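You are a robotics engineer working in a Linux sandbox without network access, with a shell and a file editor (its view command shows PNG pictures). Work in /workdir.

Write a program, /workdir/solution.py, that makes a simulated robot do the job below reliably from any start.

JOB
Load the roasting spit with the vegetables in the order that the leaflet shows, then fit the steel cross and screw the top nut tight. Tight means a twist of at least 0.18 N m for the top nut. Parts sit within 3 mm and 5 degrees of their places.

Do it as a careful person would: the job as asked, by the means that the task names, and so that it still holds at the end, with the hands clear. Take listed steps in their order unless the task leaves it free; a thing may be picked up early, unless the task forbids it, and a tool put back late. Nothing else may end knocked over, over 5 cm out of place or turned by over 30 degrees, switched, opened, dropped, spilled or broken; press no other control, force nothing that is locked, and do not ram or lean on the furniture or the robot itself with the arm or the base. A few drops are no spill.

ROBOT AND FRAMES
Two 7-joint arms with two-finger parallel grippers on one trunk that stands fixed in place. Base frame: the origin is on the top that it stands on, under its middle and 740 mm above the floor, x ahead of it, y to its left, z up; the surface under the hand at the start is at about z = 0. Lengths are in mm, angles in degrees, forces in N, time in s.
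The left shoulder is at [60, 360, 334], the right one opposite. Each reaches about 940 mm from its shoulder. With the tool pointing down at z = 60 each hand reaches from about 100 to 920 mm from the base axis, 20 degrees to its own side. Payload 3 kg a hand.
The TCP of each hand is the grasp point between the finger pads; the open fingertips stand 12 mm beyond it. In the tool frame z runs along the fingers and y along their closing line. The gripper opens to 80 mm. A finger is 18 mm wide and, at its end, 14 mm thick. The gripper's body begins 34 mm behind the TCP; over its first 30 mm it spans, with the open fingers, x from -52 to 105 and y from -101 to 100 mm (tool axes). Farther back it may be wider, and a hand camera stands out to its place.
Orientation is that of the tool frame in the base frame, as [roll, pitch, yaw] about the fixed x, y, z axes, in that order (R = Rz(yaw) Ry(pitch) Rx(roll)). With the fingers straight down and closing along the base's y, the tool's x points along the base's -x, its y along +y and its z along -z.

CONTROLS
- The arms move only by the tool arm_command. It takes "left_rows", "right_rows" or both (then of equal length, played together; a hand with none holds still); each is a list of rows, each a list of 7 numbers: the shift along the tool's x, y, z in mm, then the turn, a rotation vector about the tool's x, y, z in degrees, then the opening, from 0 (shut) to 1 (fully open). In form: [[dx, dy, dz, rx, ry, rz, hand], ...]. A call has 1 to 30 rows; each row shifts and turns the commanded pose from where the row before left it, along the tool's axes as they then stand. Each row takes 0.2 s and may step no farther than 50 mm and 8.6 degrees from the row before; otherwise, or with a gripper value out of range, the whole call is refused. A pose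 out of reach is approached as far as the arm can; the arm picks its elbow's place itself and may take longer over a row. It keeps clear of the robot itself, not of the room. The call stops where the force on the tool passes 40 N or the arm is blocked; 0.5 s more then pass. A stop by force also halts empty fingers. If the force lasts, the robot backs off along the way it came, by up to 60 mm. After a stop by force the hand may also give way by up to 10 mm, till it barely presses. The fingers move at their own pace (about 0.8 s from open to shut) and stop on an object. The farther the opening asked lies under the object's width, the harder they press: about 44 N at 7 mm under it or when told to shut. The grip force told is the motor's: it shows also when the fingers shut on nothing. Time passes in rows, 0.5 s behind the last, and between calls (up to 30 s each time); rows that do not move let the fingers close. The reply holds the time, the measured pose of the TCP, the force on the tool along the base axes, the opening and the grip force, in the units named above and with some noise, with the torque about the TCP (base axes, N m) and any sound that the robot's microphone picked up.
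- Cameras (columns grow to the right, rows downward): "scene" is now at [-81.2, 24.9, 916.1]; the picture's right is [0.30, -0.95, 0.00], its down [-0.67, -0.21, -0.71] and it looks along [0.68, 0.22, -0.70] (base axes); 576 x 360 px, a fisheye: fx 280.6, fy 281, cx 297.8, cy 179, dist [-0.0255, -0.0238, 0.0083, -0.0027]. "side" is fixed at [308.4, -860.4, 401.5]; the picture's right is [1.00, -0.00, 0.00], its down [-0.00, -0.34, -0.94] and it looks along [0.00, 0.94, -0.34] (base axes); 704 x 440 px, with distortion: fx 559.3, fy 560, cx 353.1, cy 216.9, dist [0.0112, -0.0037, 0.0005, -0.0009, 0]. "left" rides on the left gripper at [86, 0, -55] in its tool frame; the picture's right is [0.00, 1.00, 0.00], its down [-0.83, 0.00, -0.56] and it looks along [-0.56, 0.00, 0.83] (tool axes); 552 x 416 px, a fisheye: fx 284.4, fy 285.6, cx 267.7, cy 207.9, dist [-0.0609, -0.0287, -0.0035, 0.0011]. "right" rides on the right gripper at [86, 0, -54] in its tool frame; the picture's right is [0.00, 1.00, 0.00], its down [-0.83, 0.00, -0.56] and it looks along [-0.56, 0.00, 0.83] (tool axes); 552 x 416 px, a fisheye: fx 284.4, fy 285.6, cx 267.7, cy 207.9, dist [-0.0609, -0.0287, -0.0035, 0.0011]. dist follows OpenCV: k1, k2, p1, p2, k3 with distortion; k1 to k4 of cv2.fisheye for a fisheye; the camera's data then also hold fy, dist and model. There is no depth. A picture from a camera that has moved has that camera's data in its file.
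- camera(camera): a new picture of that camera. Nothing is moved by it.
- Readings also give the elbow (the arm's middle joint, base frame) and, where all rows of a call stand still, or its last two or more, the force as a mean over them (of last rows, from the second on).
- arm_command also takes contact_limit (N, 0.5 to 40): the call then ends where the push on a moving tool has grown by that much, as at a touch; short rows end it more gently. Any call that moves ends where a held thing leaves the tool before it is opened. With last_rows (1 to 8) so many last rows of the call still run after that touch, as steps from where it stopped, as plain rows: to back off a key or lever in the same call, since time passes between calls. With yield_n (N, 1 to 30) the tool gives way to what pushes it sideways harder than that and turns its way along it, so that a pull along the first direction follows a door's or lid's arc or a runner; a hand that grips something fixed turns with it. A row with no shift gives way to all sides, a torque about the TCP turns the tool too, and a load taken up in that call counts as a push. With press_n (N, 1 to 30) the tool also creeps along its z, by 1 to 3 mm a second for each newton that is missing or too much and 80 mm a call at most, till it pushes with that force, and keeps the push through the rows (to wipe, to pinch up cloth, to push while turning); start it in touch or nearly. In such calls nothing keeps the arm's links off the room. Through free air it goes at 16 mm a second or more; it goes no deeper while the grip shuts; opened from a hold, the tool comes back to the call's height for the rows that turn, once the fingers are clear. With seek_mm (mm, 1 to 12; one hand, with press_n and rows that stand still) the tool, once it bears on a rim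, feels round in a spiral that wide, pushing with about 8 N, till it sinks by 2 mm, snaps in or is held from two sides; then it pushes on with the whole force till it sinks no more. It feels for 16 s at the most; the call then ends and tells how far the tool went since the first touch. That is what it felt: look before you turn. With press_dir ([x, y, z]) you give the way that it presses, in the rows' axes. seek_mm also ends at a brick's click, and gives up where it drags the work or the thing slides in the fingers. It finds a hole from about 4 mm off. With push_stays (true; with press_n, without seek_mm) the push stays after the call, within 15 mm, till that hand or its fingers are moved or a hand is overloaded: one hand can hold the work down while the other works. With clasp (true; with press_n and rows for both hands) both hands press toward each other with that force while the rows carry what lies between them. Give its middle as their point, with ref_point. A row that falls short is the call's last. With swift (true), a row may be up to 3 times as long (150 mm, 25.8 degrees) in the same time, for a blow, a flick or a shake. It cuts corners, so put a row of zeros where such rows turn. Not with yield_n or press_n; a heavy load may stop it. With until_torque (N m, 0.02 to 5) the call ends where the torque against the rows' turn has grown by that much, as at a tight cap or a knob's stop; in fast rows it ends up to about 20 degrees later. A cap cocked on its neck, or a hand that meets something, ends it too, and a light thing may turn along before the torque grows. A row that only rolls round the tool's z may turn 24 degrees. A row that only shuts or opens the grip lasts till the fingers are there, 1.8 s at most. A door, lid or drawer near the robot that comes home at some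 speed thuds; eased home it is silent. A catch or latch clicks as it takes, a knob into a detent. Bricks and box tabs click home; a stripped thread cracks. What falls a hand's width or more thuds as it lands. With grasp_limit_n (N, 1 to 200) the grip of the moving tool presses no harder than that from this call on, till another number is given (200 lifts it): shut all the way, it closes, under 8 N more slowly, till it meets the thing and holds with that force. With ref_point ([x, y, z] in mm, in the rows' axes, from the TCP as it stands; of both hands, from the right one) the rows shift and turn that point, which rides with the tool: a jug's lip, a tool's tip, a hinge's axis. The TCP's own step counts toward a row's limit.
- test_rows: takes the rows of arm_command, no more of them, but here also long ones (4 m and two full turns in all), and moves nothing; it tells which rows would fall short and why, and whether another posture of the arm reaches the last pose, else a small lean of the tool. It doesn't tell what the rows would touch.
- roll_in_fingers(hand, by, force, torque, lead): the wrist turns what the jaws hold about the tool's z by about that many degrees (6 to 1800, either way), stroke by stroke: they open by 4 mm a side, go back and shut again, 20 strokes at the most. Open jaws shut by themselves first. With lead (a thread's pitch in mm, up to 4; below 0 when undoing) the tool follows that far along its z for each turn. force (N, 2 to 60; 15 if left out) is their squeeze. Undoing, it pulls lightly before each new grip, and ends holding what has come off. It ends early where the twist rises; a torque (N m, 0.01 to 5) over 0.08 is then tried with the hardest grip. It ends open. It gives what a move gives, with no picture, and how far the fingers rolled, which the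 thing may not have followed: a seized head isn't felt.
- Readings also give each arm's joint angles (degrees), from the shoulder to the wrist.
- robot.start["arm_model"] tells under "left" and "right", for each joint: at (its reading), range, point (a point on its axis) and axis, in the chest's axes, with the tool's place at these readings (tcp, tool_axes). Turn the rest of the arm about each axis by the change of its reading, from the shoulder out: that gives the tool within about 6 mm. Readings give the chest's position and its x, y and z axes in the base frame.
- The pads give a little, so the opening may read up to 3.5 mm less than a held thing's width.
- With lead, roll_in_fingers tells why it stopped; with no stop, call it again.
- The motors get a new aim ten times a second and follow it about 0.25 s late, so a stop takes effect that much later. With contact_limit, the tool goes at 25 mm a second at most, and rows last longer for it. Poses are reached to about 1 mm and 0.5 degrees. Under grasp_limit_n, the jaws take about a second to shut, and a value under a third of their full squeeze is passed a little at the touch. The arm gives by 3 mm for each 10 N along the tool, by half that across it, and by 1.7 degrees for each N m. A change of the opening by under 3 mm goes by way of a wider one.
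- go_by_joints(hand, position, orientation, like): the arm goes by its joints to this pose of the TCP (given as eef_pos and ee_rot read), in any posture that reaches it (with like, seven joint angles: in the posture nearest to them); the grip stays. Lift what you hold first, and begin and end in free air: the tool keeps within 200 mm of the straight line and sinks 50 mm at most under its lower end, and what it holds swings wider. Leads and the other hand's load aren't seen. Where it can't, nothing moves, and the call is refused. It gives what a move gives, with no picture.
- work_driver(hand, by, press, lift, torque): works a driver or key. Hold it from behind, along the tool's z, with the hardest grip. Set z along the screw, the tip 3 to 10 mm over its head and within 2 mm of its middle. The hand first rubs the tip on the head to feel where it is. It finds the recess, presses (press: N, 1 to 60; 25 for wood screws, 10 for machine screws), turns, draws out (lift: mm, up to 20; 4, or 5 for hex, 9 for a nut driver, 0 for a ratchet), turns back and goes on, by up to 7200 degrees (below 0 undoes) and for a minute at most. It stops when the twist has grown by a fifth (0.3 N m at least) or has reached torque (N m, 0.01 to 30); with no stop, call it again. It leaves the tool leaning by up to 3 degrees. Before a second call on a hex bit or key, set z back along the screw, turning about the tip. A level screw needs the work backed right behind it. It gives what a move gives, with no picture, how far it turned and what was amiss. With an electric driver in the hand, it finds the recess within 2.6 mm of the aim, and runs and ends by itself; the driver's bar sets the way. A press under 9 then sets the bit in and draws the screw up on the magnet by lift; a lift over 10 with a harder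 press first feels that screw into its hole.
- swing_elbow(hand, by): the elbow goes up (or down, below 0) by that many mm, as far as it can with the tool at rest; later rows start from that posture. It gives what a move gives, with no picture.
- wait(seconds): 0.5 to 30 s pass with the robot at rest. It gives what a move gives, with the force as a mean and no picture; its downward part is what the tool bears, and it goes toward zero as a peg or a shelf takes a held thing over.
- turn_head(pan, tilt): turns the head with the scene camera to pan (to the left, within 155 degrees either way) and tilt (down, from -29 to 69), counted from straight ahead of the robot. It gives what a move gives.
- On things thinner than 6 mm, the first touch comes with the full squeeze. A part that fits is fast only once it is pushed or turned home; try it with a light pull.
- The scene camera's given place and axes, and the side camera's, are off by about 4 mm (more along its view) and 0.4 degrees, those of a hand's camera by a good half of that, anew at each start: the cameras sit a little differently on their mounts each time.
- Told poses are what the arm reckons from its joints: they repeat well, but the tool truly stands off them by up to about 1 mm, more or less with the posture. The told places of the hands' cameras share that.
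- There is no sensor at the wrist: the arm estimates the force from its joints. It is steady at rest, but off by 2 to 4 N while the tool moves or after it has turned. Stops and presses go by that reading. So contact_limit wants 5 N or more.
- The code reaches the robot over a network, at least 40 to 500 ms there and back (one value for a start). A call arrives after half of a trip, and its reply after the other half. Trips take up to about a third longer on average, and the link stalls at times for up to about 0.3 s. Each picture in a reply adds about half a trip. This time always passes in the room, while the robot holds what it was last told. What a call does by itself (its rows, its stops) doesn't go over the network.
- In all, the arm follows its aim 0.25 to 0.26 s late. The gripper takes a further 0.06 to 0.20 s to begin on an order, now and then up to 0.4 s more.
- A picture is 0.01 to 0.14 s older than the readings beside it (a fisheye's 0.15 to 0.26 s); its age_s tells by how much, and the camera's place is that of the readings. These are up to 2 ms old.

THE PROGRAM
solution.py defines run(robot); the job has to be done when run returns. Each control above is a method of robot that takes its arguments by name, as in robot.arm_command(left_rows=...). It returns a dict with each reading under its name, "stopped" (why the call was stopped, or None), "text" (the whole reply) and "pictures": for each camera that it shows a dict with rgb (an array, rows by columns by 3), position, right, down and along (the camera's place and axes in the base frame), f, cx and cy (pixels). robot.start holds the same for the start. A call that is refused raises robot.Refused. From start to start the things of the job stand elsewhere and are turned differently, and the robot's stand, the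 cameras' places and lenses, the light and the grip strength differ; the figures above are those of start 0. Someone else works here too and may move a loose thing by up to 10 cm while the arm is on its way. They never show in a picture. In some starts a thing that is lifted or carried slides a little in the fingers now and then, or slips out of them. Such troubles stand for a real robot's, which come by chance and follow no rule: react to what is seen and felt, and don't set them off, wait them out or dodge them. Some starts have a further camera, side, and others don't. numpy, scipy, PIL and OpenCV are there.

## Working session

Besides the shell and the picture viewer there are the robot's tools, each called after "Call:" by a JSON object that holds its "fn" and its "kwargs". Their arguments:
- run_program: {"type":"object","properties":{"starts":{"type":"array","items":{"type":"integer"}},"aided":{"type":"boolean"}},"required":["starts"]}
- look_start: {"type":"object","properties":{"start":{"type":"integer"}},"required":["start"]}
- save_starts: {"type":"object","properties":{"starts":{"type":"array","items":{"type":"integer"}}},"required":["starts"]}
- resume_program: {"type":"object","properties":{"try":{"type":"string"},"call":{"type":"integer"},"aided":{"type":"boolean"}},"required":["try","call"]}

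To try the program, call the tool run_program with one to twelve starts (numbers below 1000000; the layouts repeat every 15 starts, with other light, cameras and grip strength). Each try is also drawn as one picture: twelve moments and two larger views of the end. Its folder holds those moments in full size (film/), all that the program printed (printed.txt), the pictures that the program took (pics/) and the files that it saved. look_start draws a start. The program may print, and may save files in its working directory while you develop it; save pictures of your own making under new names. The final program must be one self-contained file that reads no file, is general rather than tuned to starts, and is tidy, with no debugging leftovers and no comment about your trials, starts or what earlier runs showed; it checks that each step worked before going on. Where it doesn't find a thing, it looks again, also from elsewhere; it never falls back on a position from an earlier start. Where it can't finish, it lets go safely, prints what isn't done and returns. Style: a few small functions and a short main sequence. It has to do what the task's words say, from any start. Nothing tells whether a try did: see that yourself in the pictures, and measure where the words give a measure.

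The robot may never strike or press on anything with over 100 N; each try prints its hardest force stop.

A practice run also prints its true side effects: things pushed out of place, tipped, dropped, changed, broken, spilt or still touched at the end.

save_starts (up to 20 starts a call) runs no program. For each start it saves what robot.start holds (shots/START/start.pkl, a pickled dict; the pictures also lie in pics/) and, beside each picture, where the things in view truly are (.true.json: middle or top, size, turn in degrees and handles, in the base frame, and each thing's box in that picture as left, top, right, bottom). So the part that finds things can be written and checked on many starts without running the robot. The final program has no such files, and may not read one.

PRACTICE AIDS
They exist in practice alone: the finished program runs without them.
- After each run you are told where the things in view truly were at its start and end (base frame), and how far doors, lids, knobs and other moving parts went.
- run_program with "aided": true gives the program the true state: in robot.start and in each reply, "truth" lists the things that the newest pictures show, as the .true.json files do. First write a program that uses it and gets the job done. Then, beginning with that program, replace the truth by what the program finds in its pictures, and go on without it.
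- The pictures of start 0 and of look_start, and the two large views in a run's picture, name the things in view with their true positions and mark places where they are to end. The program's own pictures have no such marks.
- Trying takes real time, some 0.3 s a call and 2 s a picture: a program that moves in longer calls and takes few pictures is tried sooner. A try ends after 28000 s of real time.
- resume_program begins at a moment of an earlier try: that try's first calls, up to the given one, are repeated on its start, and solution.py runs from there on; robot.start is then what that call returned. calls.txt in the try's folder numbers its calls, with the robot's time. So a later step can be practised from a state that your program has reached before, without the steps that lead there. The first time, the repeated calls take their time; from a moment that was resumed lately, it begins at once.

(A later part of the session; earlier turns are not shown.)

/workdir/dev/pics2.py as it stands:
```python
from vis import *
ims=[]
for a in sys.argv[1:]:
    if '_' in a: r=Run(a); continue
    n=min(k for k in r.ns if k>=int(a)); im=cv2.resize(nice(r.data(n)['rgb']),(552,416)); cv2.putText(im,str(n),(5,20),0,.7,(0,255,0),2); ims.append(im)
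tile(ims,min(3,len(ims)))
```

View /workdir/v/a.png

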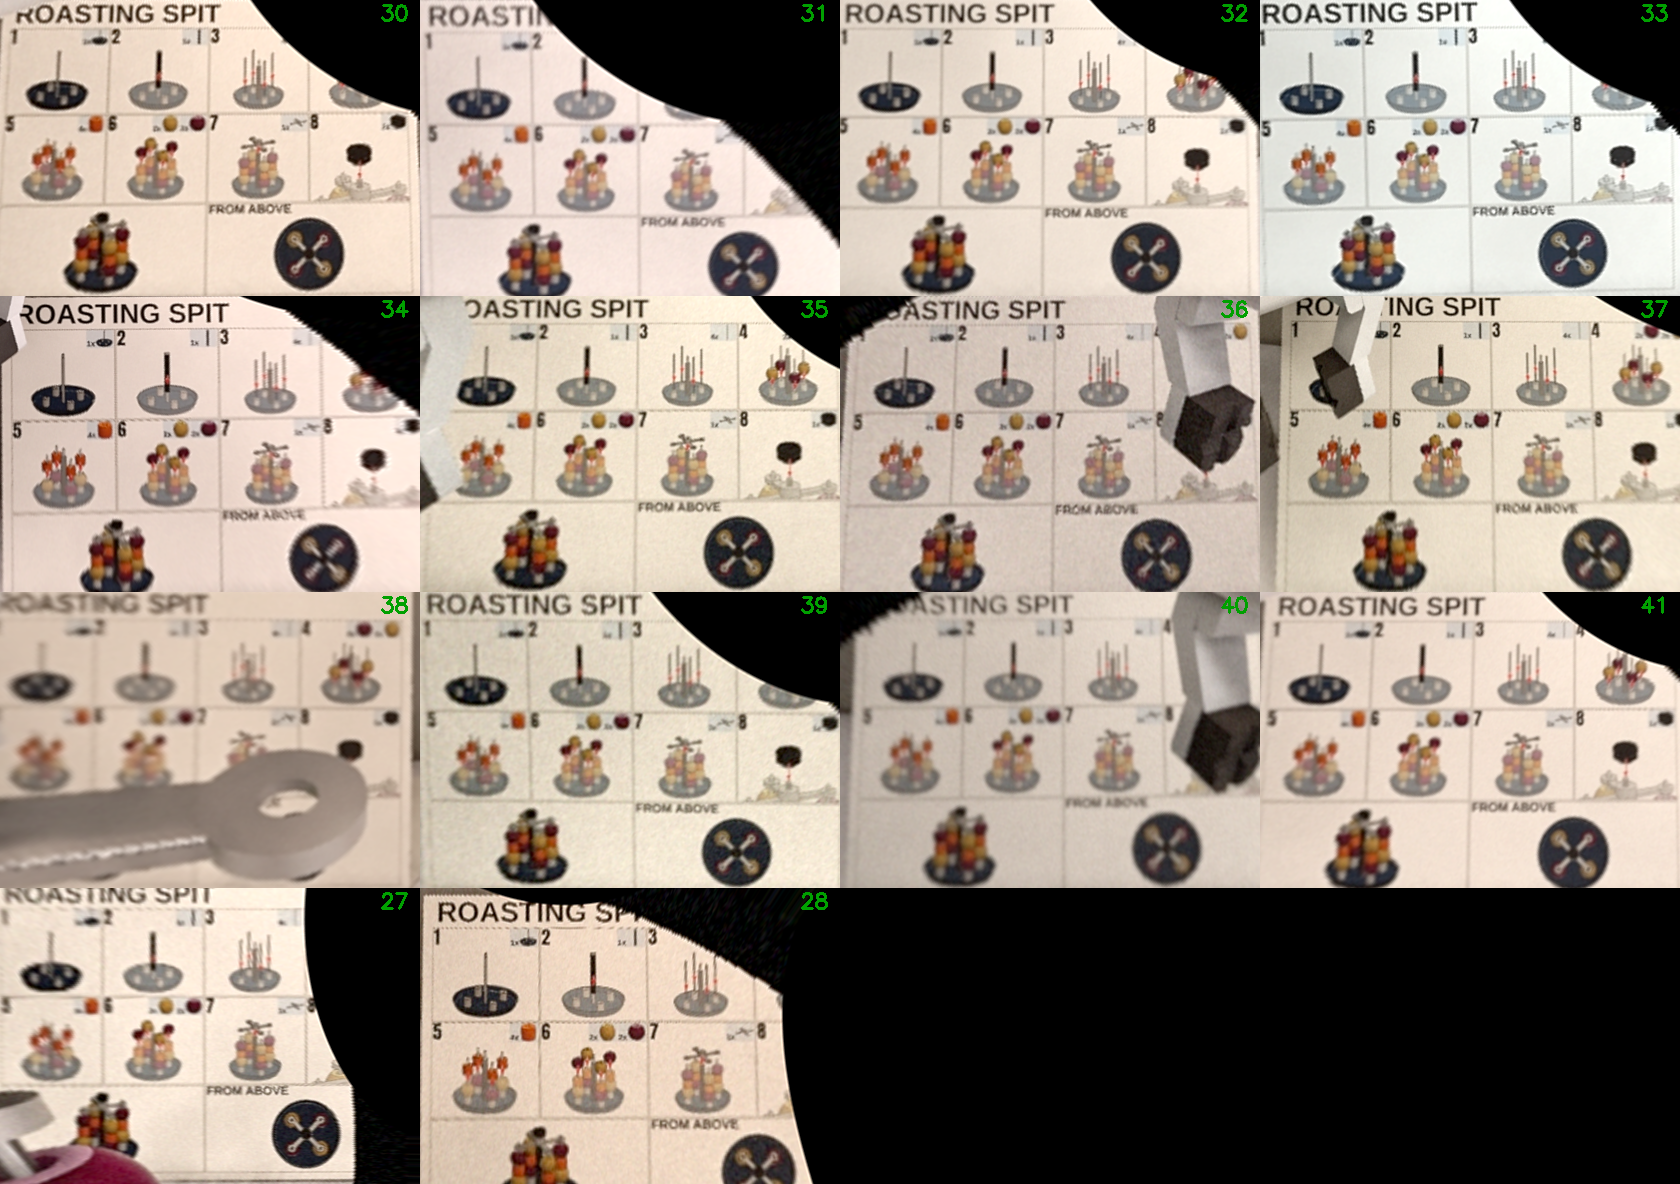

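Call:
{"fn": "run_program", "kwargs": {"starts": [42,43,44,45,48,50,52,53,54,57,58,59]}}

```text
start 42: the program ran to its end; ended at 1096 s after 645 calls; force stops 0; side effects: none; picture: runs/018_start42/film.png
truly, at the start (base frame, mm): spit pan middle [313.0, 89.0, 88.0], turned -99.0 degrees; post sleeve middle [420.0, -246.0, 101.0], turned -100.0 degrees; skewer middle [450.0, -83.0, 81.0], turned -100.0 degrees; new potato middle [241.0, 283.0, 27.0], turned -83.0 degrees; carrot chunk middle [315.0, 289.0, 22.0], turned -83.0 degrees; red onion middle [389.0, 295.0, 25.0], turned -83.0 degrees; skewer middle [443.0, -123.0, 81.0], turned -100.0 degrees; red onion middle [374.0, 369.0, 25.0], turned -3.0 degrees; carrot chunk middle [300.0, 364.0, 22.0], turned -3.0 degrees; new potato middle [226.0, 358.0, 27.0], turned -3.0 degrees; skewer middle [436.0, -162.0, 81.0], turned -100.0 degrees; new potato middle [223.0, 434.0, 27.0], turned 77.0 degrees; carrot chunk middle [297.0, 440.0, 22.0], turned 77.0 degrees; red onion middle [370.0, 446.0, 25.0], turned 77.0 degrees; skewer middle [430.0, -201.0, 81.0], turned -100.0 degrees; red onion middle [355.0, 520.0, 25.0], turned 157.0 degrees
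truly, at the end (base frame, mm): spit pan middle [313.0, 89.0, 88.0], turned -99.0 degrees; post sleeve middle [314.0, 89.0, 79.0], turned -70.0 degrees; skewer middle [266.0, 56.0, 87.0], turned -85.0 degrees; new potato middle [280.0, 137.0, 56.0], turned -79.0 degrees; carrot chunk middle [361.0, 123.0, 85.0], turned -135.0 degrees; red onion middle [266.0, 55.0, 54.0], turned 163.0 degrees; skewer middle [361.0, 123.0, 87.0], turned -115.0 degrees; red onion middle [347.0, 41.0, 120.0], turned -41.0 degrees; carrot chunk middle [280.0, 137.0, 89.0], turned -12.0 degrees; new potato middle [347.0, 42.0, 56.0], turned -73.0 degrees; skewer middle [280.0, 136.0, 87.0], turned -40.0 degrees; new potato middle [266.0, 55.0, 118.0], turned -38.0 degrees; carrot chunk middle [347.0, 42.0, 89.0], turned 6.0 degrees; red onion middle [279.0, 136.0, 120.0], turned 67.0 degrees; skewer middle [347.0, 42.0, 87.0], turned -39.0 degrees; red onion middle [361.0, 123.0, 54.0], turned 43.0 degrees
Done: the spit is loaded and its nut is tight.

start 43: the program ran to its end; ended at 1108 s after 622 calls; force stops 0; side effects: none; picture: runs/018_start43/film.png
truly, at the start (base frame, mm): spit pan middle [264.0, -7.0, 88.0], turned -89.0 degrees; post sleeve middle [404.0, -377.0, 101.0], turned -104.0 degrees; skewer middle [444.0, -216.0, 81.0], turned -104.0 degrees; new potato middle [238.0, 170.0, 27.0], turned -97.0 degrees; carrot chunk middle [311.0, 158.0, 22.0], turned -97.0 degrees; red onion middle [384.0, 146.0, 25.0], turned -97.0 degrees; skewer middle [435.0, -255.0, 81.0], turned -104.0 degrees; red onion middle [388.0, 222.0, 25.0], turned -17.0 degrees; carrot chunk middle [315.0, 234.0, 22.0], turned -17.0 degrees; new potato middle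 [242.0, 246.0, 27.0], turned -17.0 degrees; skewer middle [426.0, -294.0, 81.0], turned -104.0 degrees; new potato middle [257.0, 321.0, 27.0], turned 63.0 degrees; carrot chunk middle [330.0, 309.0, 22.0], turned 63.0 degrees; red onion middle [403.0, 296.0, 25.0], turned 63.0 degrees; skewer middle [416.0, -333.0, 81.0], turned -104.0 degrees; red onion middle [407.0, 373.0, 25.0], turned 143.0 degrees
truly, at the end (base frame, mm): spit pan middle [190.0, 13.0, 88.0], turned -88.0 degrees; post sleeve middle [191.0, 12.0, 79.0], turned -58.0 degrees; skewer middle [230.0, 55.0, 87.0], turned -72.0 degrees; new potato middle [231.0, 55.0, 118.0], turned -169.0 degrees; carrot chunk middle [152.0, -29.0, 85.0], turned 114.0 degrees; red onion middle [231.0, 55.0, 54.0], turned -167.0 degrees; skewer middle [148.0, 52.0, 87.0], turned -27.0 degrees; red onion middle [150.0, -30.0, 54.0], turned -91.0 degrees; carrot chunk middle [231.0, 55.0, 85.0], turned -47.0 degrees; new potato middle [148.0, 53.0, 56.0], turned -2.0 degrees; skewer middle [151.0, -30.0, 87.0], turned -118.0 degrees; new potato middle [233.0, -27.0, 56.0], turned 71.0 degrees; carrot chunk middle [149.0, 52.0, 89.0], turned 76.0 degrees; red onion middle [147.0, 53.0, 120.0], turned 111.0 degrees; skewer middle [233.0, -27.0, 87.0], turned 1.0 degrees; red onion middle [233.0, -29.0, 120.0], turned 114.0 degrees
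Done: the spit is loaded and its nut is tight.

start 44: the program ran to its end; ended at 1014 s after 615 calls; force stops 0; side effects: none; picture: runs/018_start44/film.png
truly, at the start (base frame, mm): spit pan middle [275.0, -15.0, 88.0], turned -100.0 degrees; post sleeve middle [406.0, -389.0, 101.0], turned -87.0 degrees; skewer middle [399.0, -223.0, 81.0], turned -87.0 degrees; new potato middle [219.0, 187.0, 27.0], turned -96.0 degrees; carrot chunk middle [292.0, 176.0, 22.0], turned -96.0 degrees; red onion middle [365.0, 165.0, 25.0], turned -96.0 degrees; skewer middle [401.0, -263.0, 81.0], turned -87.0 degrees; red onion middle [367.0, 241.0, 25.0], turned -16.0 degrees; carrot chunk middle [294.0, 252.0, 22.0], turned -16.0 degrees; new potato middle [221.0, 263.0, 27.0], turned -16.0 degrees; skewer middle [403.0, -303.0, 81.0], turned -87.0 degrees; new potato middle [235.0, 338.0, 27.0], turned 64.0 degrees; carrot chunk middle [309.0, 327.0, 22.0], turned 64.0 degrees; red onion middle [382.0, 316.0, 25.0], turned 64.0 degrees; skewer middle [405.0, -343.0, 81.0], turned -87.0 degrees; red onion middle [384.0, 392.0, 25.0], turned 144.0 degrees
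truly, at the end (base frame, mm): spit pan middle [275.0, -15.0, 88.0], turned -100.0 degrees; post sleeve middle [275.0, -15.0, 79.0], turned -70.0 degrees; skewer middle [323.0, 18.0, 87.0], turned -101.0 degrees; new potato middle [242.0, 33.0, 56.0], turned -89.0 degrees; carrot chunk middle [322.0, 17.0, 85.0], turned -171.0 degrees; red onion middle [323.0, 18.0, 54.0], turned -178.0 degrees; skewer middle [242.0, 32.0, 87.0], turned -56.0 degrees; red onion middle [226.0, -49.0, 54.0], turned -127.0 degrees; carrot chunk middle [242.0, 33.0, 89.0], turned 14.0 degrees; new potato middle [308.0, -63.0, 56.0], turned -12.0 degrees; skewer middle [227.0, -48.0, 87.0], turned -85.0 degrees; new potato middle [322.0, 18.0, 118.0], turned -34.0 degrees; carrot chunk middle [227.0, -48.0, 85.0], turned -32.0 degrees; red onion middle [309.0, -64.0, 120.0], turned 39.0 degrees; skewer middle [308.0, -63.0, 87.0], turned 6.0 degrees; red onion middle [243.0, 31.0, 120.0], turned 135.0 degrees
Done: the spit is loaded and its nut is tight.

start 45: the program ran to its end; ended at 1154 s after 599 calls; force stops 0; side effects: none; picture: runs/018_start45/film.png
truly, at the start (base frame, mm): spit pan middle [282.0, -10.0, 88.0], turned -91.0 degrees; post sleeve middle [427.0, -394.0, 101.0], turned -88.0 degrees; skewer middle [423.0, -229.0, 81.0], turned -88.0 degrees; new potato middle [190.0, 220.0, 27.0], turned -108.0 degrees; carrot chunk middle [259.0, 194.0, 22.0], turned -108.0 degrees; red onion middle [329.0, 168.0, 25.0], turned -108.0 degrees; skewer middle [424.0, -269.0, 81.0], turned -88.0 degrees; red onion middle [347.0, 242.0, 25.0], turned -28.0 degrees; carrot chunk middle [278.0, 268.0, 22.0], turned -28.0 degrees; new potato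 middle [208.0, 294.0, 27.0], turned -28.0 degrees; skewer middle [426.0, -309.0, 81.0], turned -88.0 degrees; new potato middle [238.0, 365.0, 27.0], turned 52.0 degrees; carrot chunk middle [307.0, 338.0, 22.0], turned 52.0 degrees; red onion middle [376.0, 312.0, 25.0], turned 52.0 degrees; skewer middle [427.0, -349.0, 81.0], turned -88.0 degrees; red onion middle [395.0, 386.0, 25.0], turned 132.0 degrees
truly, at the end (base frame, mm): spit pan middle [282.0, -10.0, 88.0], turned -91.0 degrees; post sleeve middle [282.0, -10.0, 79.0], turned -76.0 degrees; skewer middle [324.0, 30.0, 87.0], turned -76.0 degrees; new potato middle [243.0, 31.0, 56.0], turned -94.0 degrees; carrot chunk middle [324.0, 30.0, 85.0], turned -155.0 degrees; red onion middle [323.0, 30.0, 54.0], turned 175.0 degrees; skewer middle [242.0, 31.0, 87.0], turned -31.0 degrees; red onion middle [242.0, 31.0, 120.0], turned 17.0 degrees; carrot chunk middle [243.0, 31.0, 89.0], turned 1.0 degrees; new potato middle [323.0, -51.0, 56.0], turned -28.0 degrees; skewer middle [241.0, -51.0, 87.0], turned -75.0 degrees; new potato middle [324.0, 30.0, 118.0], turned 127.0 degrees; carrot chunk middle [242.0, -51.0, 85.0], turned -23.0 degrees; red onion middle [322.0, -53.0, 120.0], turned 36.0 degrees; skewer middle [322.0, -52.0, 87.0], turned 15.0 degrees; red onion middle [240.0, -51.0, 54.0], turned 58.0 degrees
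Done: the spit is loaded and its nut is tight.

start 48: the program ran to its end; ended at 1051 s after 625 calls; force stops 0; side effects: none; picture: runs/018_start48/film.png
truly, at the start (base frame, mm): spit pan middle [287.0, -12.0, 88.0], turned -81.0 degrees; post sleeve middle [413.0, -355.0, 101.0], turned -81.0 degrees; skewer middle [390.0, -191.0, 81.0], turned -81.0 degrees; new potato middle [242.0, 223.0, 27.0], turned -102.0 degrees; carrot chunk middle [314.0, 206.0, 22.0], turned -102.0 degrees; red onion middle [386.0, 188.0, 25.0], turned -102.0 degrees; skewer middle [396.0, -231.0, 81.0], turned -81.0 degrees; red onion middle [395.0, 263.0, 25.0], turned -22.0 degrees; carrot chunk middle [323.0, 281.0, 22.0], turned -22.0 degrees; new potato middle [251.0, 299.0, 27.0], turned -22.0 degrees; skewer middle [402.0, -270.0, 81.0], turned -81.0 degrees; new potato middle [273.0, 372.0, 27.0], turned 58.0 degrees; carrot chunk middle [344.0, 354.0, 22.0], turned 58.0 degrees; red onion middle [416.0, 337.0, 25.0], turned 58.0 degrees; skewer middle [408.0, -310.0, 81.0], turned -81.0 degrees; red onion middle [426.0, 412.0, 25.0], turned 138.0 degrees
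truly, at the end (base frame, mm): spit pan middle [287.0, -12.0, 88.0], turned -81.0 degrees; post sleeve middle [288.0, -13.0, 79.0], turned -51.0 degrees; skewer middle [322.0, 35.0, 87.0], turned -81.0 degrees; new potato middle [240.0, 22.0, 56.0], turned -77.0 degrees; carrot chunk middle [321.0, 34.0, 85.0], turned -138.0 degrees; red onion middle [254.0, -59.0, 54.0], turned -167.0 degrees; skewer middle [241.0, 21.0, 87.0], turned -20.0 degrees; red onion middle [335.0, -47.0, 120.0], turned -27.0 degrees; carrot chunk middle [241.0, 22.0, 89.0], turned 2.0 degrees; new potato middle [335.0, -46.0, 56.0], turned 2.0 degrees; skewer middle [254.0, -59.0, 87.0], turned -96.0 degrees; new potato middle [323.0, 35.0, 118.0], turned 24.0 degrees; carrot chunk middle [254.0, -59.0, 85.0], turned -11.0 degrees; red onion middle [241.0, 22.0, 120.0], turned 83.0 degrees; skewer middle [334.0, -46.0, 87.0], turned 70.0 degrees; red onion middle [321.0, 34.0, 54.0], turned 76.0 degrees
Done: the spit is loaded and its nut is tight.

start 50: the program ran to its end; ended at 575 s after 353 calls; force stops 0; side effects: none; picture: runs/018_start50/film.png
truly, at the start (base frame, mm): spit pan middle [349.0, -20.0, 88.0], turned -100.0 degrees; post sleeve middle [439.0, -380.0, 101.0], turned -87.0 degrees; skewer middle [432.0, -215.0, 81.0], turned -87.0 degrees; new potato middle [293.0, 169.0, 27.0], turned -90.0 degrees; carrot chunk middle [367.0, 167.0, 22.0], turned -90.0 degrees; red onion middle [441.0, 164.0, 25.0], turned -90.0 degrees; skewer middle [434.0, -255.0, 81.0], turned -87.0 degrees; red onion middle [434.0, 240.0, 25.0], turned -10.0 degrees; carrot chunk middle [360.0, 243.0, 22.0], turned -10.0 degrees; new potato middle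 [286.0, 245.0, 27.0], turned -10.0 degrees; skewer middle [436.0, -295.0, 81.0], turned -87.0 degrees; new potato middle [291.0, 321.0, 27.0], turned 70.0 degrees; carrot chunk middle [365.0, 319.0, 22.0], turned 70.0 degrees; red onion middle [439.0, 316.0, 25.0], turned 70.0 degrees; skewer middle [438.0, -334.0, 81.0], turned -87.0 degrees; red onion middle [433.0, 392.0, 25.0], turned 150.0 degrees
truly, at the end (base frame, mm): spit pan middle [349.0, -20.0, 88.0], turned -100.0 degrees; post sleeve middle [349.0, -20.0, 79.0], turned -86.0 degrees; skewer middle [375.0, 112.0, 9.0], turned 41.0 degrees; new potato middle [292.0, 169.0, 27.0], turned -90.0 degrees; carrot chunk middle [368.0, 168.0, 22.0], turned -90.0 degrees; red onion middle [440.0, 164.0, 25.0], turned -90.0 degrees; skewer middle [397.0, 13.0, 87.0], turned -84.0 degrees; red onion middle [434.0, 240.0, 25.0], turned -10.0 degrees; carrot chunk middle [360.0, 242.0, 22.0], turned -10.0 degrees; new potato middle [286.0, 245.0, 27.0], turned -10.0 degrees; skewer middle [316.0, 28.0, 87.0], turned -39.0 degrees; new potato middle [291.0, 321.0, 27.0], turned 70.0 degrees; carrot chunk middle [365.0, 318.0, 22.0], turned 70.0 degrees; red onion middle [439.0, 316.0, 25.0], turned 70.0 degrees; skewer middle [302.0, -54.0, 87.0], turned -56.0 degrees; red onion middle [433.0, 392.0, 25.0], turned 150.0 degrees
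Stopped: no skewer is to be found within reach. Not fitted: skewer, onion, potato, onion, potato, carrot, carrot, carrot, carrot, potato, onion, potato, onion, cross, nut

start 52: the program ran to its end; ended at 1420 s after 728 calls; force stops 1, the hardest at 40 N; side effects: none; picture: runs/018_start52/film.png
truly, at the start (base frame, mm): spit pan middle [318.0, 265.0, 88.0], turned -92.0 degrees; post sleeve middle [431.0, -64.0, 101.0], turned -88.0 degrees; skewer middle [426.0, 102.0, 81.0], turned -88.0 degrees; new potato middle [228.0, 459.0, 27.0], turned -72.0 degrees; carrot chunk middle [300.0, 478.0, 22.0], turned -72.0 degrees; red onion middle [371.0, 498.0, 25.0], turned -72.0 degrees; skewer middle [428.0, 62.0, 81.0], turned -88.0 degrees; red onion middle [343.0, 568.0, 25.0], turned 8.0 degrees; carrot chunk middle [271.0, 549.0, 22.0], turned 8.0 degrees; new potato middle [200.0, 529.0, 27.0], turned 8.0 degrees; skewer middle [429.0, 22.0, 81.0], turned -88.0 degrees; new potato middle [183.0, 604.0, 27.0], turned 88.0 degrees; carrot chunk middle [254.0, 623.0, 22.0], turned 88.0 degrees; red onion middle [325.0, 643.0, 25.0], turned 88.0 degrees; skewer middle [431.0, -18.0, 81.0], turned -88.0 degrees; red onion middle [297.0, 713.0, 25.0], turned 168.0 degrees
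truly, at the end (base frame, mm): spit pan middle [318.0, 265.0, 88.0], turned -92.0 degrees; post sleeve middle [318.0, 265.0, 79.0], turned -63.0 degrees; skewer middle [357.0, 222.0, 87.0], turned -77.0 degrees; new potato middle [276.0, 227.0, 118.0], turned 150.0 degrees; carrot chunk middle [357.0, 223.0, 89.0], turned -150.0 degrees; red onion middle [357.0, 222.0, 120.0], turned -110.0 degrees; skewer middle [275.0, 226.0, 87.0], turned -107.0 degrees; red onion middle [279.0, 308.0, 120.0], turned -82.0 degrees; carrot chunk middle [276.0, 226.0, 85.0], turned -144.0 degrees; new potato middle [360.0, 303.0, 118.0], turned -25.0 degrees; skewer middle [279.0, 308.0, 87.0], turned -63.0 degrees; new potato middle [356.0, 223.0, 56.0], turned -20.0 degrees; carrot chunk middle [279.0, 307.0, 89.0], turned -22.0 degrees; red onion middle [275.0, 226.0, 54.0], turned -49.0 degrees; skewer middle [360.0, 304.0, 87.0], turned -107.0 degrees; red onion middle [361.0, 303.0, 54.0], turned 68.0 degrees
Done: the spit is loaded and its nut is tight.

start 53: the program ran to its end; ended at 1222 s after 854 calls; force stops 0; side effects: none; picture: runs/018_start53/film.png
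truly, at the start (base frame, mm): spit pan middle [278.0, 269.0, 88.0], turned -83.0 degrees; post sleeve middle [389.0, -52.0, 101.0], turned -106.0 degrees; skewer middle [437.0, 106.0, 81.0], turned -106.0 degrees; new potato middle [184.0, 478.0, 27.0], turned -89.0 degrees; carrot chunk middle [258.0, 476.0, 22.0], turned -89.0 degrees; red onion middle [333.0, 474.0, 25.0], turned -89.0 degrees; skewer middle [426.0, 67.0, 81.0], turned -106.0 degrees; red onion middle [325.0, 550.0, 25.0], turned -9.0 degrees; carrot chunk middle [251.0, 552.0, 22.0], turned -9.0 degrees; new potato middle [177.0, 554.0, 27.0], turned -9.0 degrees; skewer middle [415.0, 29.0, 81.0], turned -106.0 degrees; new potato middle [182.0, 630.0, 27.0], turned 71.0 degrees; carrot chunk middle [256.0, 628.0, 22.0], turned 71.0 degrees; red onion middle [330.0, 626.0, 25.0], turned 71.0 degrees; skewer middle [404.0, -9.0, 81.0], turned -106.0 degrees; red onion middle [323.0, 702.0, 25.0], turned 151.0 degrees
truly, at the end (base frame, mm): spit pan middle [278.0, 269.0, 88.0], turned -83.0 degrees; post sleeve middle [278.0, 269.0, 79.0], turned -68.0 degrees; skewer middle [323.0, 233.0, 87.0], turned -53.0 degrees; new potato middle [241.0, 224.0, 118.0], turned 143.0 degrees; carrot chunk middle [324.0, 233.0, 89.0], turned -146.0 degrees; red onion middle [324.0, 233.0, 120.0], turned -127.0 degrees; skewer middle [242.0, 223.0, 87.0], turned -98.0 degrees; red onion middle [233.0, 307.0, 120.0], turned -92.0 degrees; carrot chunk middle [242.0, 224.0, 85.0], turned 176.0 degrees; new potato middle [315.0, 315.0, 118.0], turned -19.0 degrees; skewer middle [233.0, 305.0, 87.0], turned -38.0 degrees; new potato middle [322.0, 234.0, 56.0], turned -14.0 degrees; carrot chunk middle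 [232.0, 306.0, 89.0], turned 64.0 degrees; red onion middle [242.0, 224.0, 54.0], turned -43.0 degrees; skewer middle [314.0, 314.0, 87.0], turned -97.0 degrees; red onion middle [315.0, 314.0, 54.0], turned -121.0 degrees
Stopped: the nut does not get tight. Not fitted: nut

start 54: the program ran to its end; ended at 1149 s after 676 calls; force stops 0; side effects: none; picture: runs/018_start54/film.png
truly, at the start (base frame, mm): spit pan middle [270.0, 177.0, 88.0], turned -81.0 degrees; post sleeve middle [395.0, -168.0, 101.0], turned -94.0 degrees; skewer middle [407.0, -3.0, 81.0], turned -94.0 degrees; new potato middle [205.0, 362.0, 27.0], turned -86.0 degrees; carrot chunk middle [279.0, 365.0, 22.0], turned -86.0 degrees; red onion middle [353.0, 368.0, 25.0], turned -86.0 degrees; skewer middle [405.0, -43.0, 81.0], turned -94.0 degrees; red onion middle [341.0, 443.0, 25.0], turned -6.0 degrees; carrot chunk middle [267.0, 440.0, 22.0], turned -6.0 degrees; new potato middle [193.0, 438.0, 27.0], turned -6.0 degrees; skewer middle [402.0, -83.0, 81.0], turned -94.0 degrees; new potato middle [193.0, 514.0, 27.0], turned 74.0 degrees; carrot chunk middle [267.0, 517.0, 22.0], turned 74.0 degrees; red onion middle [341.0, 519.0, 25.0], turned 74.0 degrees; skewer middle [399.0, -123.0, 81.0], turned -94.0 degrees; red onion middle [329.0, 595.0, 25.0], turned 154.0 degrees
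truly, at the end (base frame, mm): spit pan middle [270.0, 177.0, 88.0], turned -81.0 degrees; post sleeve middle [270.0, 178.0, 79.0], turned -67.0 degrees; skewer middle [316.0, 143.0, 87.0], turned -37.0 degrees; new potato middle [223.0, 212.0, 56.0], turned 104.0 degrees; carrot chunk middle [223.0, 212.0, 89.0], turned -75.0 degrees; red onion middle [316.0, 144.0, 120.0], turned -104.0 degrees; skewer middle [223.0, 212.0, 87.0], turned -37.0 degrees; red onion middle [224.0, 214.0, 120.0], turned 48.0 degrees; carrot chunk middle [316.0, 143.0, 89.0], turned -58.0 degrees; new potato middle [236.0, 131.0, 118.0], turned -124.0 degrees; skewer middle [304.0, 224.0, 87.0], turned -96.0 degrees; new potato middle [304.0, 224.0, 118.0], turned 67.0 degrees; carrot chunk middle [236.0, 132.0, 85.0], turned -94.0 degrees; red onion middle [236.0, 131.0, 54.0], turned -68.0 degrees; red onion middle [305.0, 224.0, 54.0], turned 121.0 degrees; carrot chunk middle [304.0, 224.0, 85.0], turned 104.0 degrees
Done: the spit is loaded and its nut is tight.

start 57: the program ran to its end; ended at 888 s after 555 calls; force stops 0; side effects: none; picture: runs/018_start57/film.png
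truly, at the start (base frame, mm): spit pan middle [313.0, 89.0, 88.0], turned -99.0 degrees; post sleeve middle [420.0, -246.0, 101.0], turned -100.0 degrees; skewer middle [450.0, -83.0, 81.0], turned -100.0 degrees; new potato middle [241.0, 283.0, 27.0], turned -83.0 degrees; carrot chunk middle [315.0, 289.0, 22.0], turned -83.0 degrees; red onion middle [389.0, 295.0, 25.0], turned -83.0 degrees; skewer middle [443.0, -123.0, 81.0], turned -100.0 degrees; red onion middle [374.0, 369.0, 25.0], turned -3.0 degrees; carrot chunk middle [300.0, 364.0, 22.0], turned -3.0 degrees; new potato middle [226.0, 358.0, 27.0], turned -3.0 degrees; skewer middle [436.0, -162.0, 81.0], turned -100.0 degrees; new potato middle [223.0, 434.0, 27.0], turned 77.0 degrees; carrot chunk middle [297.0, 440.0, 22.0], turned 77.0 degrees; red onion middle [370.0, 446.0, 25.0], turned 77.0 degrees; skewer middle [430.0, -201.0, 81.0], turned -100.0 degrees; red onion middle [355.0, 520.0, 25.0], turned 157.0 degrees
truly, at the end (base frame, mm): spit pan middle [313.0, 89.0, 88.0], turned -99.0 degrees; post sleeve middle [313.0, 89.0, 79.0], turned -69.0 degrees; skewer middle [266.0, 56.0, 87.0], turned -85.0 degrees; new potato middle [279.0, 137.0, 56.0], turned -92.0 degrees; carrot chunk middle [361.0, 123.0, 85.0], turned -136.0 degrees; red onion middle [360.0, 122.0, 54.0], turned 161.0 degrees; skewer middle [360.0, 123.0, 87.0], turned -115.0 degrees; red onion middle [280.0, 136.0, 120.0], turned -42.0 degrees; carrot chunk middle [279.0, 136.0, 89.0], turned -12.0 degrees; new potato middle [347.0, 42.0, 56.0], turned -73.0 degrees; skewer middle [279.0, 136.0, 87.0], turned -39.0 degrees; new potato middle [267.0, 57.0, 118.0], turned -38.0 degrees; carrot chunk middle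 [346.0, 43.0, 89.0], turned 5.0 degrees; red onion middle [265.0, 54.0, 54.0], turned -24.0 degrees; skewer middle [347.0, 42.0, 87.0], turned -24.0 degrees; red onion middle [343.0, 609.0, 19.0], turned -140.0 degrees
Stopped: no onion is to be found within reach. Not fitted: onion, cross, nut

start 58: the program ran to its end; ended at 1167 s after 711 calls; force stops 0; side effects: none; picture: runs/018_start58/film.png
truly, at the start (base frame, mm): spit pan middle [264.0, -7.0, 88.0], turned -89.0 degrees; post sleeve middle [404.0, -377.0, 101.0], turned -104.0 degrees; skewer middle [444.0, -216.0, 81.0], turned -104.0 degrees; new potato middle [238.0, 170.0, 27.0], turned -97.0 degrees; carrot chunk middle [311.0, 158.0, 22.0], turned -97.0 degrees; red onion middle [384.0, 146.0, 25.0], turned -97.0 degrees; skewer middle [435.0, -255.0, 81.0], turned -104.0 degrees; red onion middle [388.0, 222.0, 25.0], turned -17.0 degrees; carrot chunk middle [315.0, 234.0, 22.0], turned -17.0 degrees; new potato middle [242.0, 246.0, 27.0], turned -17.0 degrees; skewer middle [426.0, -294.0, 81.0], turned -104.0 degrees; new potato middle [257.0, 321.0, 27.0], turned 63.0 degrees; carrot chunk middle [330.0, 309.0, 22.0], turned 63.0 degrees; red onion middle [403.0, 296.0, 25.0], turned 63.0 degrees; skewer middle [416.0, -333.0, 81.0], turned -104.0 degrees; red onion middle [407.0, 373.0, 25.0], turned 143.0 degrees
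truly, at the end (base frame, mm): spit pan middle [264.0, -7.0, 88.0], turned -89.0 degrees; post sleeve middle [265.0, -7.0, 79.0], turned -59.0 degrees; skewer middle [304.0, 34.0, 87.0], turned -76.0 degrees; new potato middle [224.0, 34.0, 56.0], turned -109.0 degrees; carrot chunk middle [303.0, 34.0, 85.0], turned -156.0 degrees; red onion middle [304.0, 34.0, 54.0], turned -169.0 degrees; skewer middle [222.0, 33.0, 87.0], turned -29.0 degrees; red onion middle [223.0, -50.0, 54.0], turned -98.0 degrees; carrot chunk middle [223.0, 33.0, 89.0], turned 24.0 degrees; new potato middle [306.0, -48.0, 56.0], turned -2.0 degrees; skewer middle [224.0, -49.0, 87.0], turned -90.0 degrees; new potato middle [305.0, 34.0, 118.0], turned -13.0 degrees; carrot chunk middle [224.0, -49.0, 85.0], turned -25.0 degrees; red onion middle [223.0, 32.0, 120.0], turned 78.0 degrees; skewer middle [306.0, -48.0, 87.0], turned 45.0 degrees; red onion middle [306.0, -48.0, 120.0], turned 113.0 degrees
Done: the spit is loaded and its nut is tight.

start 59: the program ran to its end; ended at 1218 s after 628 calls; force stops 0; side effects: none; picture: runs/018_start59/film.png
truly, at the start (base frame, mm): spit pan middle [275.0, -15.0, 88.0], turned -100.0 degrees; post sleeve middle [406.0, -389.0, 101.0], turned -87.0 degrees; skewer middle [399.0, -223.0, 81.0], turned -87.0 degrees; new potato middle [219.0, 187.0, 27.0], turned -96.0 degrees; carrot chunk middle [292.0, 176.0, 22.0], turned -96.0 degrees; red onion middle [365.0, 165.0, 25.0], turned -96.0 degrees; skewer middle [401.0, -263.0, 81.0], turned -87.0 degrees; red onion middle [367.0, 241.0, 25.0], turned -16.0 degrees; carrot chunk middle [294.0, 252.0, 22.0], turned -16.0 degrees; new potato middle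 [221.0, 263.0, 27.0], turned -16.0 degrees; skewer middle [403.0, -303.0, 81.0], turned -87.0 degrees; new potato middle [235.0, 338.0, 27.0], turned 64.0 degrees; carrot chunk middle [309.0, 327.0, 22.0], turned 64.0 degrees; red onion middle [382.0, 316.0, 25.0], turned 64.0 degrees; skewer middle [405.0, -343.0, 81.0], turned -87.0 degrees; red onion middle [384.0, 392.0, 25.0], turned 144.0 degrees
truly, at the end (base frame, mm): spit pan middle [275.0, -15.0, 88.0], turned -100.0 degrees; post sleeve middle [276.0, -15.0, 79.0], turned -70.0 degrees; skewer middle [322.0, 18.0, 87.0], turned -115.0 degrees; new potato middle [242.0, 33.0, 56.0], turned -90.0 degrees; carrot chunk middle [322.0, 18.0, 85.0], turned -108.0 degrees; red onion middle [323.0, 19.0, 54.0], turned -180.0 degrees; skewer middle [242.0, 33.0, 87.0], turned -40.0 degrees; red onion middle [227.0, -48.0, 54.0], turned -117.0 degrees; carrot chunk middle [243.0, 32.0, 89.0], turned 18.0 degrees; new potato middle [309.0, -63.0, 56.0], turned -12.0 degrees; skewer middle [228.0, -48.0, 87.0], turned -100.0 degrees; new potato middle [323.0, 19.0, 118.0], turned -33.0 degrees; carrot chunk middle [226.0, -48.0, 85.0], turned -32.0 degrees; red onion middle [308.0, -64.0, 120.0], turned 39.0 degrees; skewer middle [308.0, -63.0, 87.0], turned 6.0 degrees; red onion middle [242.0, 32.0, 120.0], turned 135.0 degrees
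Done: the spit is loaded and its nut is tight.
```

```bash
cd /workdir; python dev/sm.py 018_start50 | tail -4| cut -c1-300; python dev/sm.py 018_start53 | tail -5 | cut -c1-400;  python dev/sm.py 018_start57 | grep '!!' | cut -c1-300; python dev/sm.py 018_start52 | grep '!!\|STOP' | cut -c1-300; grep 'leant' runs/018_*/log.txt | cut -c1-400; grep -B3 'stopped in.*40\|passed\|blocked' runs/018_start52/log.txt | grep -v 'contact_limit' | cut -c1-330 | head; grep -A3 'roll' runs/018_start53/log.txt | cut -c1-50,110-330| head -8
```

```text
skewer r (436,-256) y63 t0 >y65 t0 pan(-0.4 0.1 q0.81) seat(-0.4 -0.2 q0.54) seat(0.4 0.0 q0.56)
skewer r (438,-296) y63 t1 >y110 t0 pan(-0.0 0.3 q0.77) seat(0.1 -0.0 q0.54) seat(-1.5 0.5 q0.59)
skewer r (436,-336) y34 t1 >y65 t0 pan(-0.1 -0.1 q0.82) seat(2.1 -0.6 q0.63) seat(0.9 -1.0 q0.59)
skewer l (384,114) y-52 t6 touch@21.0 STOP#260 !!skewer: it slipped out of the fingers !!Stopped: no skewer is to be found within reach. Not fitted: skewer, onion, potato, onion, potato, carrot, carrot, carrot, carrot, potato, onion, potato, onion, cross, nut
onion r (363,129) y135 t0 >y142 t0 held(-1 -1 1 q0.54) pan(1.6 -0.4 q0.50) PAN(279.1 269.9 6.3 q0.63) >y141 t0 held(-4 1 1 q0.58) pan(0.1 -1.1 q0.56) seat(0.6 -0.9 q0.51)
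potato l (186,479) y30 t-40 >y-98 t-40 held(0 -1 -1 q0.67) pan(0.5 0.1 q0.42) seat(-0.6 0.0 q0.59)
onion l (333,473) y0 t-12 >y-38 t-12 held(-1 0 0 q0.68) pan(-0.6 0.9 q0.50) seat(-0.4 1.3 q0.64)
cross r (226,69) y69 t0 >y96 t-0 held(-4 1 3 q0.27) pan(-1.1 -1.5 q0.42) PAN(279.0 269.6 5.5 q0.41) >y96 t-0 held(-3 -3 2 q0.27 SLID) >y94 t-2 held(-2 1 -2 q0.30) pan(-0.7 -1.0 q0.47) seat(-0.2 -3.5 q0.53)
nut r (197,-74) y90 t0 >y96 t-0 held(-2 2 0 q0.52) pan(-0.6 -1.4 q0.41) PAN(278.8 270.1 5.8 q0.37) >y96 t-0 held(0 0 2 q0.54) pan(-0.6 -2.0 q0.42) PAN(278.7 270.3 6.2 q0.36) >y96 t-0 held(-2 2 -2 q0.55) pan(-0.4 -1.8 q0.37) STOP#843 STOP#844 STOP#845 STOP#846 STOP#847 !!Stopped: the nut does not get tight. Not fitted: nut
onion l (356,520) y-30 t0 STOP#201 !!onion: it slipped out of the fingers
potato l (226,434) y-0 t-40 >y-115 t-40 held(0 0 0 q0.74) pan(-0.5 -1.0 q0.42) seat(0.3 0.7 q0.62) !!Stopped: no onion is to be found within reach. Not fitted: onion, cross, nut
onion l (298,712) y-30 t-12 STOP#219 !!onion: it slipped out of the fingers
cross r (248,46) y82 t1 !!cross: it slipped out of the fingers
nut r (251,-73) y76 t0 >y87 t0 held(0 0 -1 q0.58) pan(-0.2 -0.1 q0.36) STOP#718 seat(0.6 -1.5 q0.80) !!Done: the spit is loaded and its nut is tight.
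   #557 966s/1429 arm_ l  [262.2, 125.0, 224.2] [-179.8, 0.2, 29.4] F [0.2, 0.4, -0.9] Mz 0.01 w 37.0 33.1 q [33, -36, 19, 168, 15, 47, -112]
   #558 967s/1432 go_b l {'hand': 'left', 'position': [262.2, 125.0, 224.2], 'orientation': [-179.8, 0.2, 29.4], 'like': [52.099999999999994, np.float64(-33.6401812728081), 0, 168.3, 15.2, 47.0, -112.5]} [262.4, 125.3, 224.2] [-179.8, 0.1, 29.4] F [-2.0, -1.5, -1.8] Mz 0.05 w 37.0 33.4 q [43, -34, 7, 169, 6, 46, -106]
   #559 970s/1437 arm_ l  [262.2, 125.4, 82.2] [-179.9, 0.1, 29.3] F [-0.7, -1.3, -2.8] Mz 0.06 w 37.0 33.2 q [41, -2, 9, 172, 2, 10, -103]
   #843 1204s/2114 roll r {'hand': 'right', 'by': .3, 192.4] [179.9, -0.4, -44.0] F [0.0, 0.1, 0.4] Mz -0.08 w 0.0 16.9 q [67, 29, 5, 98, -3, 52, -63] heard: thud stops so far: 2 fingers rolled: 140.0 strokes: 2 stopped: the grip shut on nothing
   #844 1206s/2117 roll r {'hand': 'right', 'by': .3, 192.4] [179.9, -0.4, -44.0] F [0.3, 0.0, 0.7] Mz -0.13 w 0.0 17.4 q [67, 29, 5, 98, -3, 52, -63] stops so far: 2 fingers rolled: 0.0 strokes: 0 stopped: the jaws are shut, and hold nothing
   #845 1208s/2119 roll r {'hand': 'right', 'by': .3, 192.4] [179.9, -0.4, -44.0] F [0.8, 0.6, 0.4] Mz -0.1 w 0.0 17.8 q [67, 29, 5, 98, -3, 52, -63] stops so far: 2 fingers rolled: 0.0 strokes: 0 stopped: the jaws are shut, and hold nothing
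   #846 1210s/2121 roll r {'hand': 'right', 'by': .3, 192.4] [179.9, -0.4, -44.0] F [0.6, 0.8, 0.5] Mz -0.02 w 0.0 17.1 q [67, 29, 5, 98, -3, 52, -63] stops so far: 2 fingers rolled: 0.0 strokes: 0 stopped: the jaws are shut, and hold nothing
   #847 1212s/2123 roll r {'hand': 'right', 'by': .3, 192.4] [179.9, -0.4, -44.0] F [0.3, 0.6, -0.4] Mz -0.06 w 0.0 17.0 q [67, 29, 5, 98, -3, 52, -63] stops so far: 2 fingers rolled: 0.0 strokes: 0 stopped: the jaws are shut, and hold nothing
PRINT Stopped: the nut does not get tight. Not fit
   #848 1213s/2124 arm_ r  [279.4, 269.9, 225.3] [ [66, 27, 5, 97, -3, 56, -63] stops so far: 2
   #849 1215s/2126 arm_ r  [423.2, 123.2, 351.8] [q [54, 7, -2, 107, 4, 62, -52] stops so far: 2
```

```bash
cd /workdir; S='s/ [0-9]*s\/[0-9]* / /; s/{.hand.*like.*}//'; grep -B4 -A3 -m1 'stops so far\|overload' runs/018_start52/log.txt | sed "$S" | cut -c1-420; grep -B6 -A2 '#560' runs/018_start52/log.txt | grep -v '#55' | sed "$S" | cut -c1-420; echo; grep -B3 -A1 -m1 'stops so far: 1' runs/018_start53/log.txt | sed "$S" | cut -c1-330; grep -B2 -A1 -m1 'stops so far: 2' runs/018_start53/log.txt | sed "$S" | cut -c1-330; grep '#84[012]\|^pan \[' runs/018_start53/log.txt | sed "$S" | cut -c1-330; python dev/sm.py 018_start53 | grep -o '^[a-z]* [lr]\|pan([^)]*)\|PAN\|STOP[#0-9]*' | tr '\n' ' '; cd dev; python pics2.py 018_start53 800 838 840
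```

```text
   #556 arm_ l  [387.7, 322.5, 225.0] [179.9, 0.2, 89.5] F [-0.6, 0.3, -1.9] Mz -0.01 w 39.2 32.9 q [-2, -30, 9, 166, 7, 44, -89]
   #557 arm_ l  [262.2, 125.0, 224.2] [-179.8, 0.2, 29.4] F [0.2, 0.4, -0.9] Mz 0.01 w 37.0 33.1 q [33, -36, 19, 168, 15, 47, -112]
   #558 go_b l  [262.4, 125.3, 224.2] [-179.8, 0.1, 29.4] F [-2.0, -1.5, -1.8] Mz 0.05 w 37.0 33.4 q [43, -34, 7, 169, 6, 46, -106]
   #559 arm_ l  [262.2, 125.4, 82.2] [-179.9, 0.1, 29.3] F [-0.7, -1.3, -2.8] Mz 0.06 w 37.0 33.2 q [41, -2, 9, 172, 2, 10, -103]
   #560 arm_ l {'contact_limit': 9} [261.4, 126.1, 24.7] [-179.8, 0.1, 29.4] F [1.1, 0.8, 0.8] Mz -0.12 w 37.0 32.4 q [48, 14, -1, 168, -10, -3, -94] stops so far: 1, the hardest at 40 N stopped in row 16 (left hand): the force on the tool passed its limit at 40 N (the readings are from after the stop); the commanded pose is now the measured one
   #561 arm_ l  [261.5, 126.0, 24.7] [-179.8, 0.1, 29.4] F [0.9, 0.6, 1.0] Mz -0.13 w 55.0 0.2 q [48, 14, -1, 168, -10, -3, -94] stops so far: 1, the hardest at 40 N
   #562 arm_ l  [262.5, 125.8, 84.7] [-179.8, 0.1, 29.4] F [-1.3, 1.2, -1.9] Mz 0.04 w 55.0 0.2 q [37, -3, 13, 172, 4, 11, -104] stops so far: 1, the hardest at 40 N
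   #563 arm_ l  [261.6, 125.5, 225.1] [-179.8, 0.1, 29.4] F [-0.7, 2.1, -1.8] Mz 0.0 w 55.0 0.1 q [41, -35, 10, 169, 8, 46, -107] stops so far: 1, the hardest at 40 N
SET DOWN [ 262.5  125.2   22.3 -150.5    0.1    0. ]
   #560 arm_ l {'contact_limit': 9} [261.4, 126.1, 24.7] [-179.8, 0.1, 29.4] F [1.1, 0.8, 0.8] Mz -0.12 w 37.0 32.4 q [48, 14, -1, 168, -10, -3, -94] stops so far: 1, the hardest at 40 N stopped in row 16 (left hand): the force on the tool passed its limit at 40 N (the readings are from after the stop); the commanded pose is now the measured one
   #561 arm_ l  [261.5, 126.0, 24.7] [-179.8, 0.1, 29.4] F [0.9, 0.6, 1.0] Mz -0.13 w 55.0 0.2 q [48, 14, -1, 168, -10, -3, -94] stops so far: 1, the hardest at 40 N
   #562 arm_ l  [262.5, 125.8, 84.7] [-179.8, 0.1, 29.4] F [-1.3, 1.2, -1.9] Mz 0.04 w 55.0 0.2 q [37, -3, 13, 172, 4, 11, -104] stops so far: 1, the hardest at 40 N

   #515 camera {'camera': 'right'}
held carrot [ 0.3  0.  -5.5  0.   0.1  0. ] [0. 0. 0. 0. 1. 0.] 0.6051414065653871 False
pan check [ 0.4 -0.5  0.   0.   0.   0. ] 0.41612592458573583
   #516 arm_ r {'contact_limit': 9} [231.9, 305.2, 195.7] [180.0, 0.1, -38.1] F [0.3, 0.5, -0.2] Mz 0.13 w 31.5 31.7 q [66, 33, 11, 93, -7, 55, -62] stops so far: 1 stopped in row 4 (left hand): the arm was blocked (arm near the other arm); the commanded pose is now the measured one
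   #517 arm_ r {'contact_limit': 9} [232.0, 305.5, 161.3] [180.0, 0.1, -38.1] F [1.7, -0.4, -0.8] Mz 0.05 w 31.5 32.3 q [63, 36, 14, 94, -11, 52, -60] stops so far: 2 stopped in row 11 (left hand): the arm was blocked (arm near the other arm); the commanded pose is now the measured one
pan check [ 0.4 -0.5  0.   0.   0.   0. ] 0.41612592458573583
   #516 arm_ r {'contact_limit': 9} [231.9, 305.2, 195.7] [180.0, 0.1, -38.1] F [0.3, 0.5, -0.2] Mz 0.13 w 31.5 31.7 q [66, 33, 11, 93, -7, 55, -62] stops so far: 1 stopped in row 4 (left hand): the arm was blocked (arm near the other arm); the commanded pose is now the measured one
   #517 arm_ r {'contact_limit': 9} [232.0, 305.5, 161.3] [180.0, 0.1, -38.1] F [1.7, -0.4, -0.8] Mz 0.05 w 31.5 32.3 q [63, 36, 14, 94, -11, 52, -60] stops so far: 2 stopped in row 11 (left hand): the arm was blocked (arm near the other arm); the commanded pose is now the measured one
   #518 arm_ r {'contact_limit': 9} [231.9, 305.4, 133.4] [180.0, 0.1, -38.1] F [-0.4, -0.5, 1.2] Mz 0.13 w 31.5 32.3 q [62, 39, 15, 94, -13, 49, -59] stops so far: 2
pan [277.8 269.3   0.    6.5   0.    0.    1.6  -0.5  -3.5   0.1   0.1   0.1] 0.7207345190130482 4
pan [278.6 269.8   0.    6.6   0.    0.   -1.4  -2.7  -3.1   0.1   0.2  -0.5] 0.8368216558853494 3
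pan [277.2 269.7   0.    7.1   0.    0.    0.    0.    0.    0.    0.    0. ] 0.7950383738156211 2
pan [277.4 270.    0.    6.8   0.    0.    0.    0.    0.    0.    0.    0. ] 0.7677557746256397 2
pan [277.  270.4   0.    6.8   0.    0.    0.    0.    0.    0.    0.    0. ] 0.7683424365923505 2
pan [276.9 270.8   0.    6.8   0.    0.    0.    0.    0.    0.    0.    0. ] 0.7776115869739507 2
pan [277.3 269.8   0.    6.8   0.    0.    0.    0.    0.    0.    0.    0. ] 0.7472893362147079 2
pan [278.  269.2   0.    6.6   0.    0.    0.    0.    0.    0.    0.    0. ] 0.6876563802022061 4
pan [279.1 269.9   0.    6.3   0.    0.    0.    0.    0.    0.    0.    0. ] 0.629473453076252 3
pan [279.  269.6   0.    5.5   0.    0.    0.    0.    0.    0.    0.    0. ] 0.413357199291585 3
pan [278.8 270.1   0.    5.8   0.    0.    0.    0.    0.    0.    0.    0. ] 0.3709652731063656 3
pan [278.7 270.3   0.    6.2   0.    0.    0.    0.    0.    0.    0.    0. ] 0.36266767276353834 3
   #840 camera {'camera': 'right'}
   #841 arm_ r {'contact_limit': 9} [278.5, 271.0, 196.1] [179.7, 0.1, -84.0] F [-2.3, 1.3, 1.6] Mz -0.11 w 32.8 32.0 q [80, 29, -10, 98, 7, 53, -29] stops so far: 2
   #842 arm_ r {'press_n': 6, 'press_dir': [0.00034906584331009696, -0.001047197296000976, 0.9999993907652447]} [278.5, 271.1, 196.0] [179.7, 0.0, -84.0] F [-2.1, -0.3, 4.5] Mz -0.08 w 32.8 32.4 q [80, 29, -10, 98, 7, 53, -29] stops so far: 2
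PAN PAN sleeve r pan(-0.8 0.1 q0.90) skewer r pan(-0.3 -1.4 q0.84) PAN pan(0.9 -1.0 q0.84) skewer r pan(1.1 -0.5 q0.75) skewer r pan(0.8 -1.3 q0.87) PAN pan(0.8 -2.1 q0.86) PAN pan(1.0 -2.6 q0.87) PAN pan(1.3 -2.4 q0.88) skewer r pan(1.8 -1.8 q0.80) PAN pan(1.4 -0.3 q0.79) onion l pan(1.4 0.9 q0.70) PAN pan(1.4 0.9 q0.71) potato l potato r pan(0.8 -0.7 q0.62) onion l pan(-0.3 0.0 q0.57) potato l pan(-0.7 0.4 q0.58) carrot l carrot l carrot l pan(0.2 0.9 q0.43) carrot l carrot r pan(0.4 -0.5 q0.42) carrot l pan(-0.7 0.9 q0.57) carrot l pan(-0.7 0.5 q0.60) potato l pan(-0.9 -0.1 q0.60) onion l onion r pan(1.6 -0.4 q0.50) PAN pan(0.1 -1.1 q0.56) potato l pan(0.5 0.1 q0.42) onion l pan(-0.6 0.9 q0.50) cross r pan(-1.1 -1.5 q0.42) PAN pan(-0.7 -1.0 q0.47) nut r pan(-0.6 -1.4 q0.41) PAN pan(-0.6 -2.0 q0.42) PAN pan(-0.4 -1.8 q0.37) STOP#843 STOP#844 STOP#845 STOP#846 STOP#847 
```

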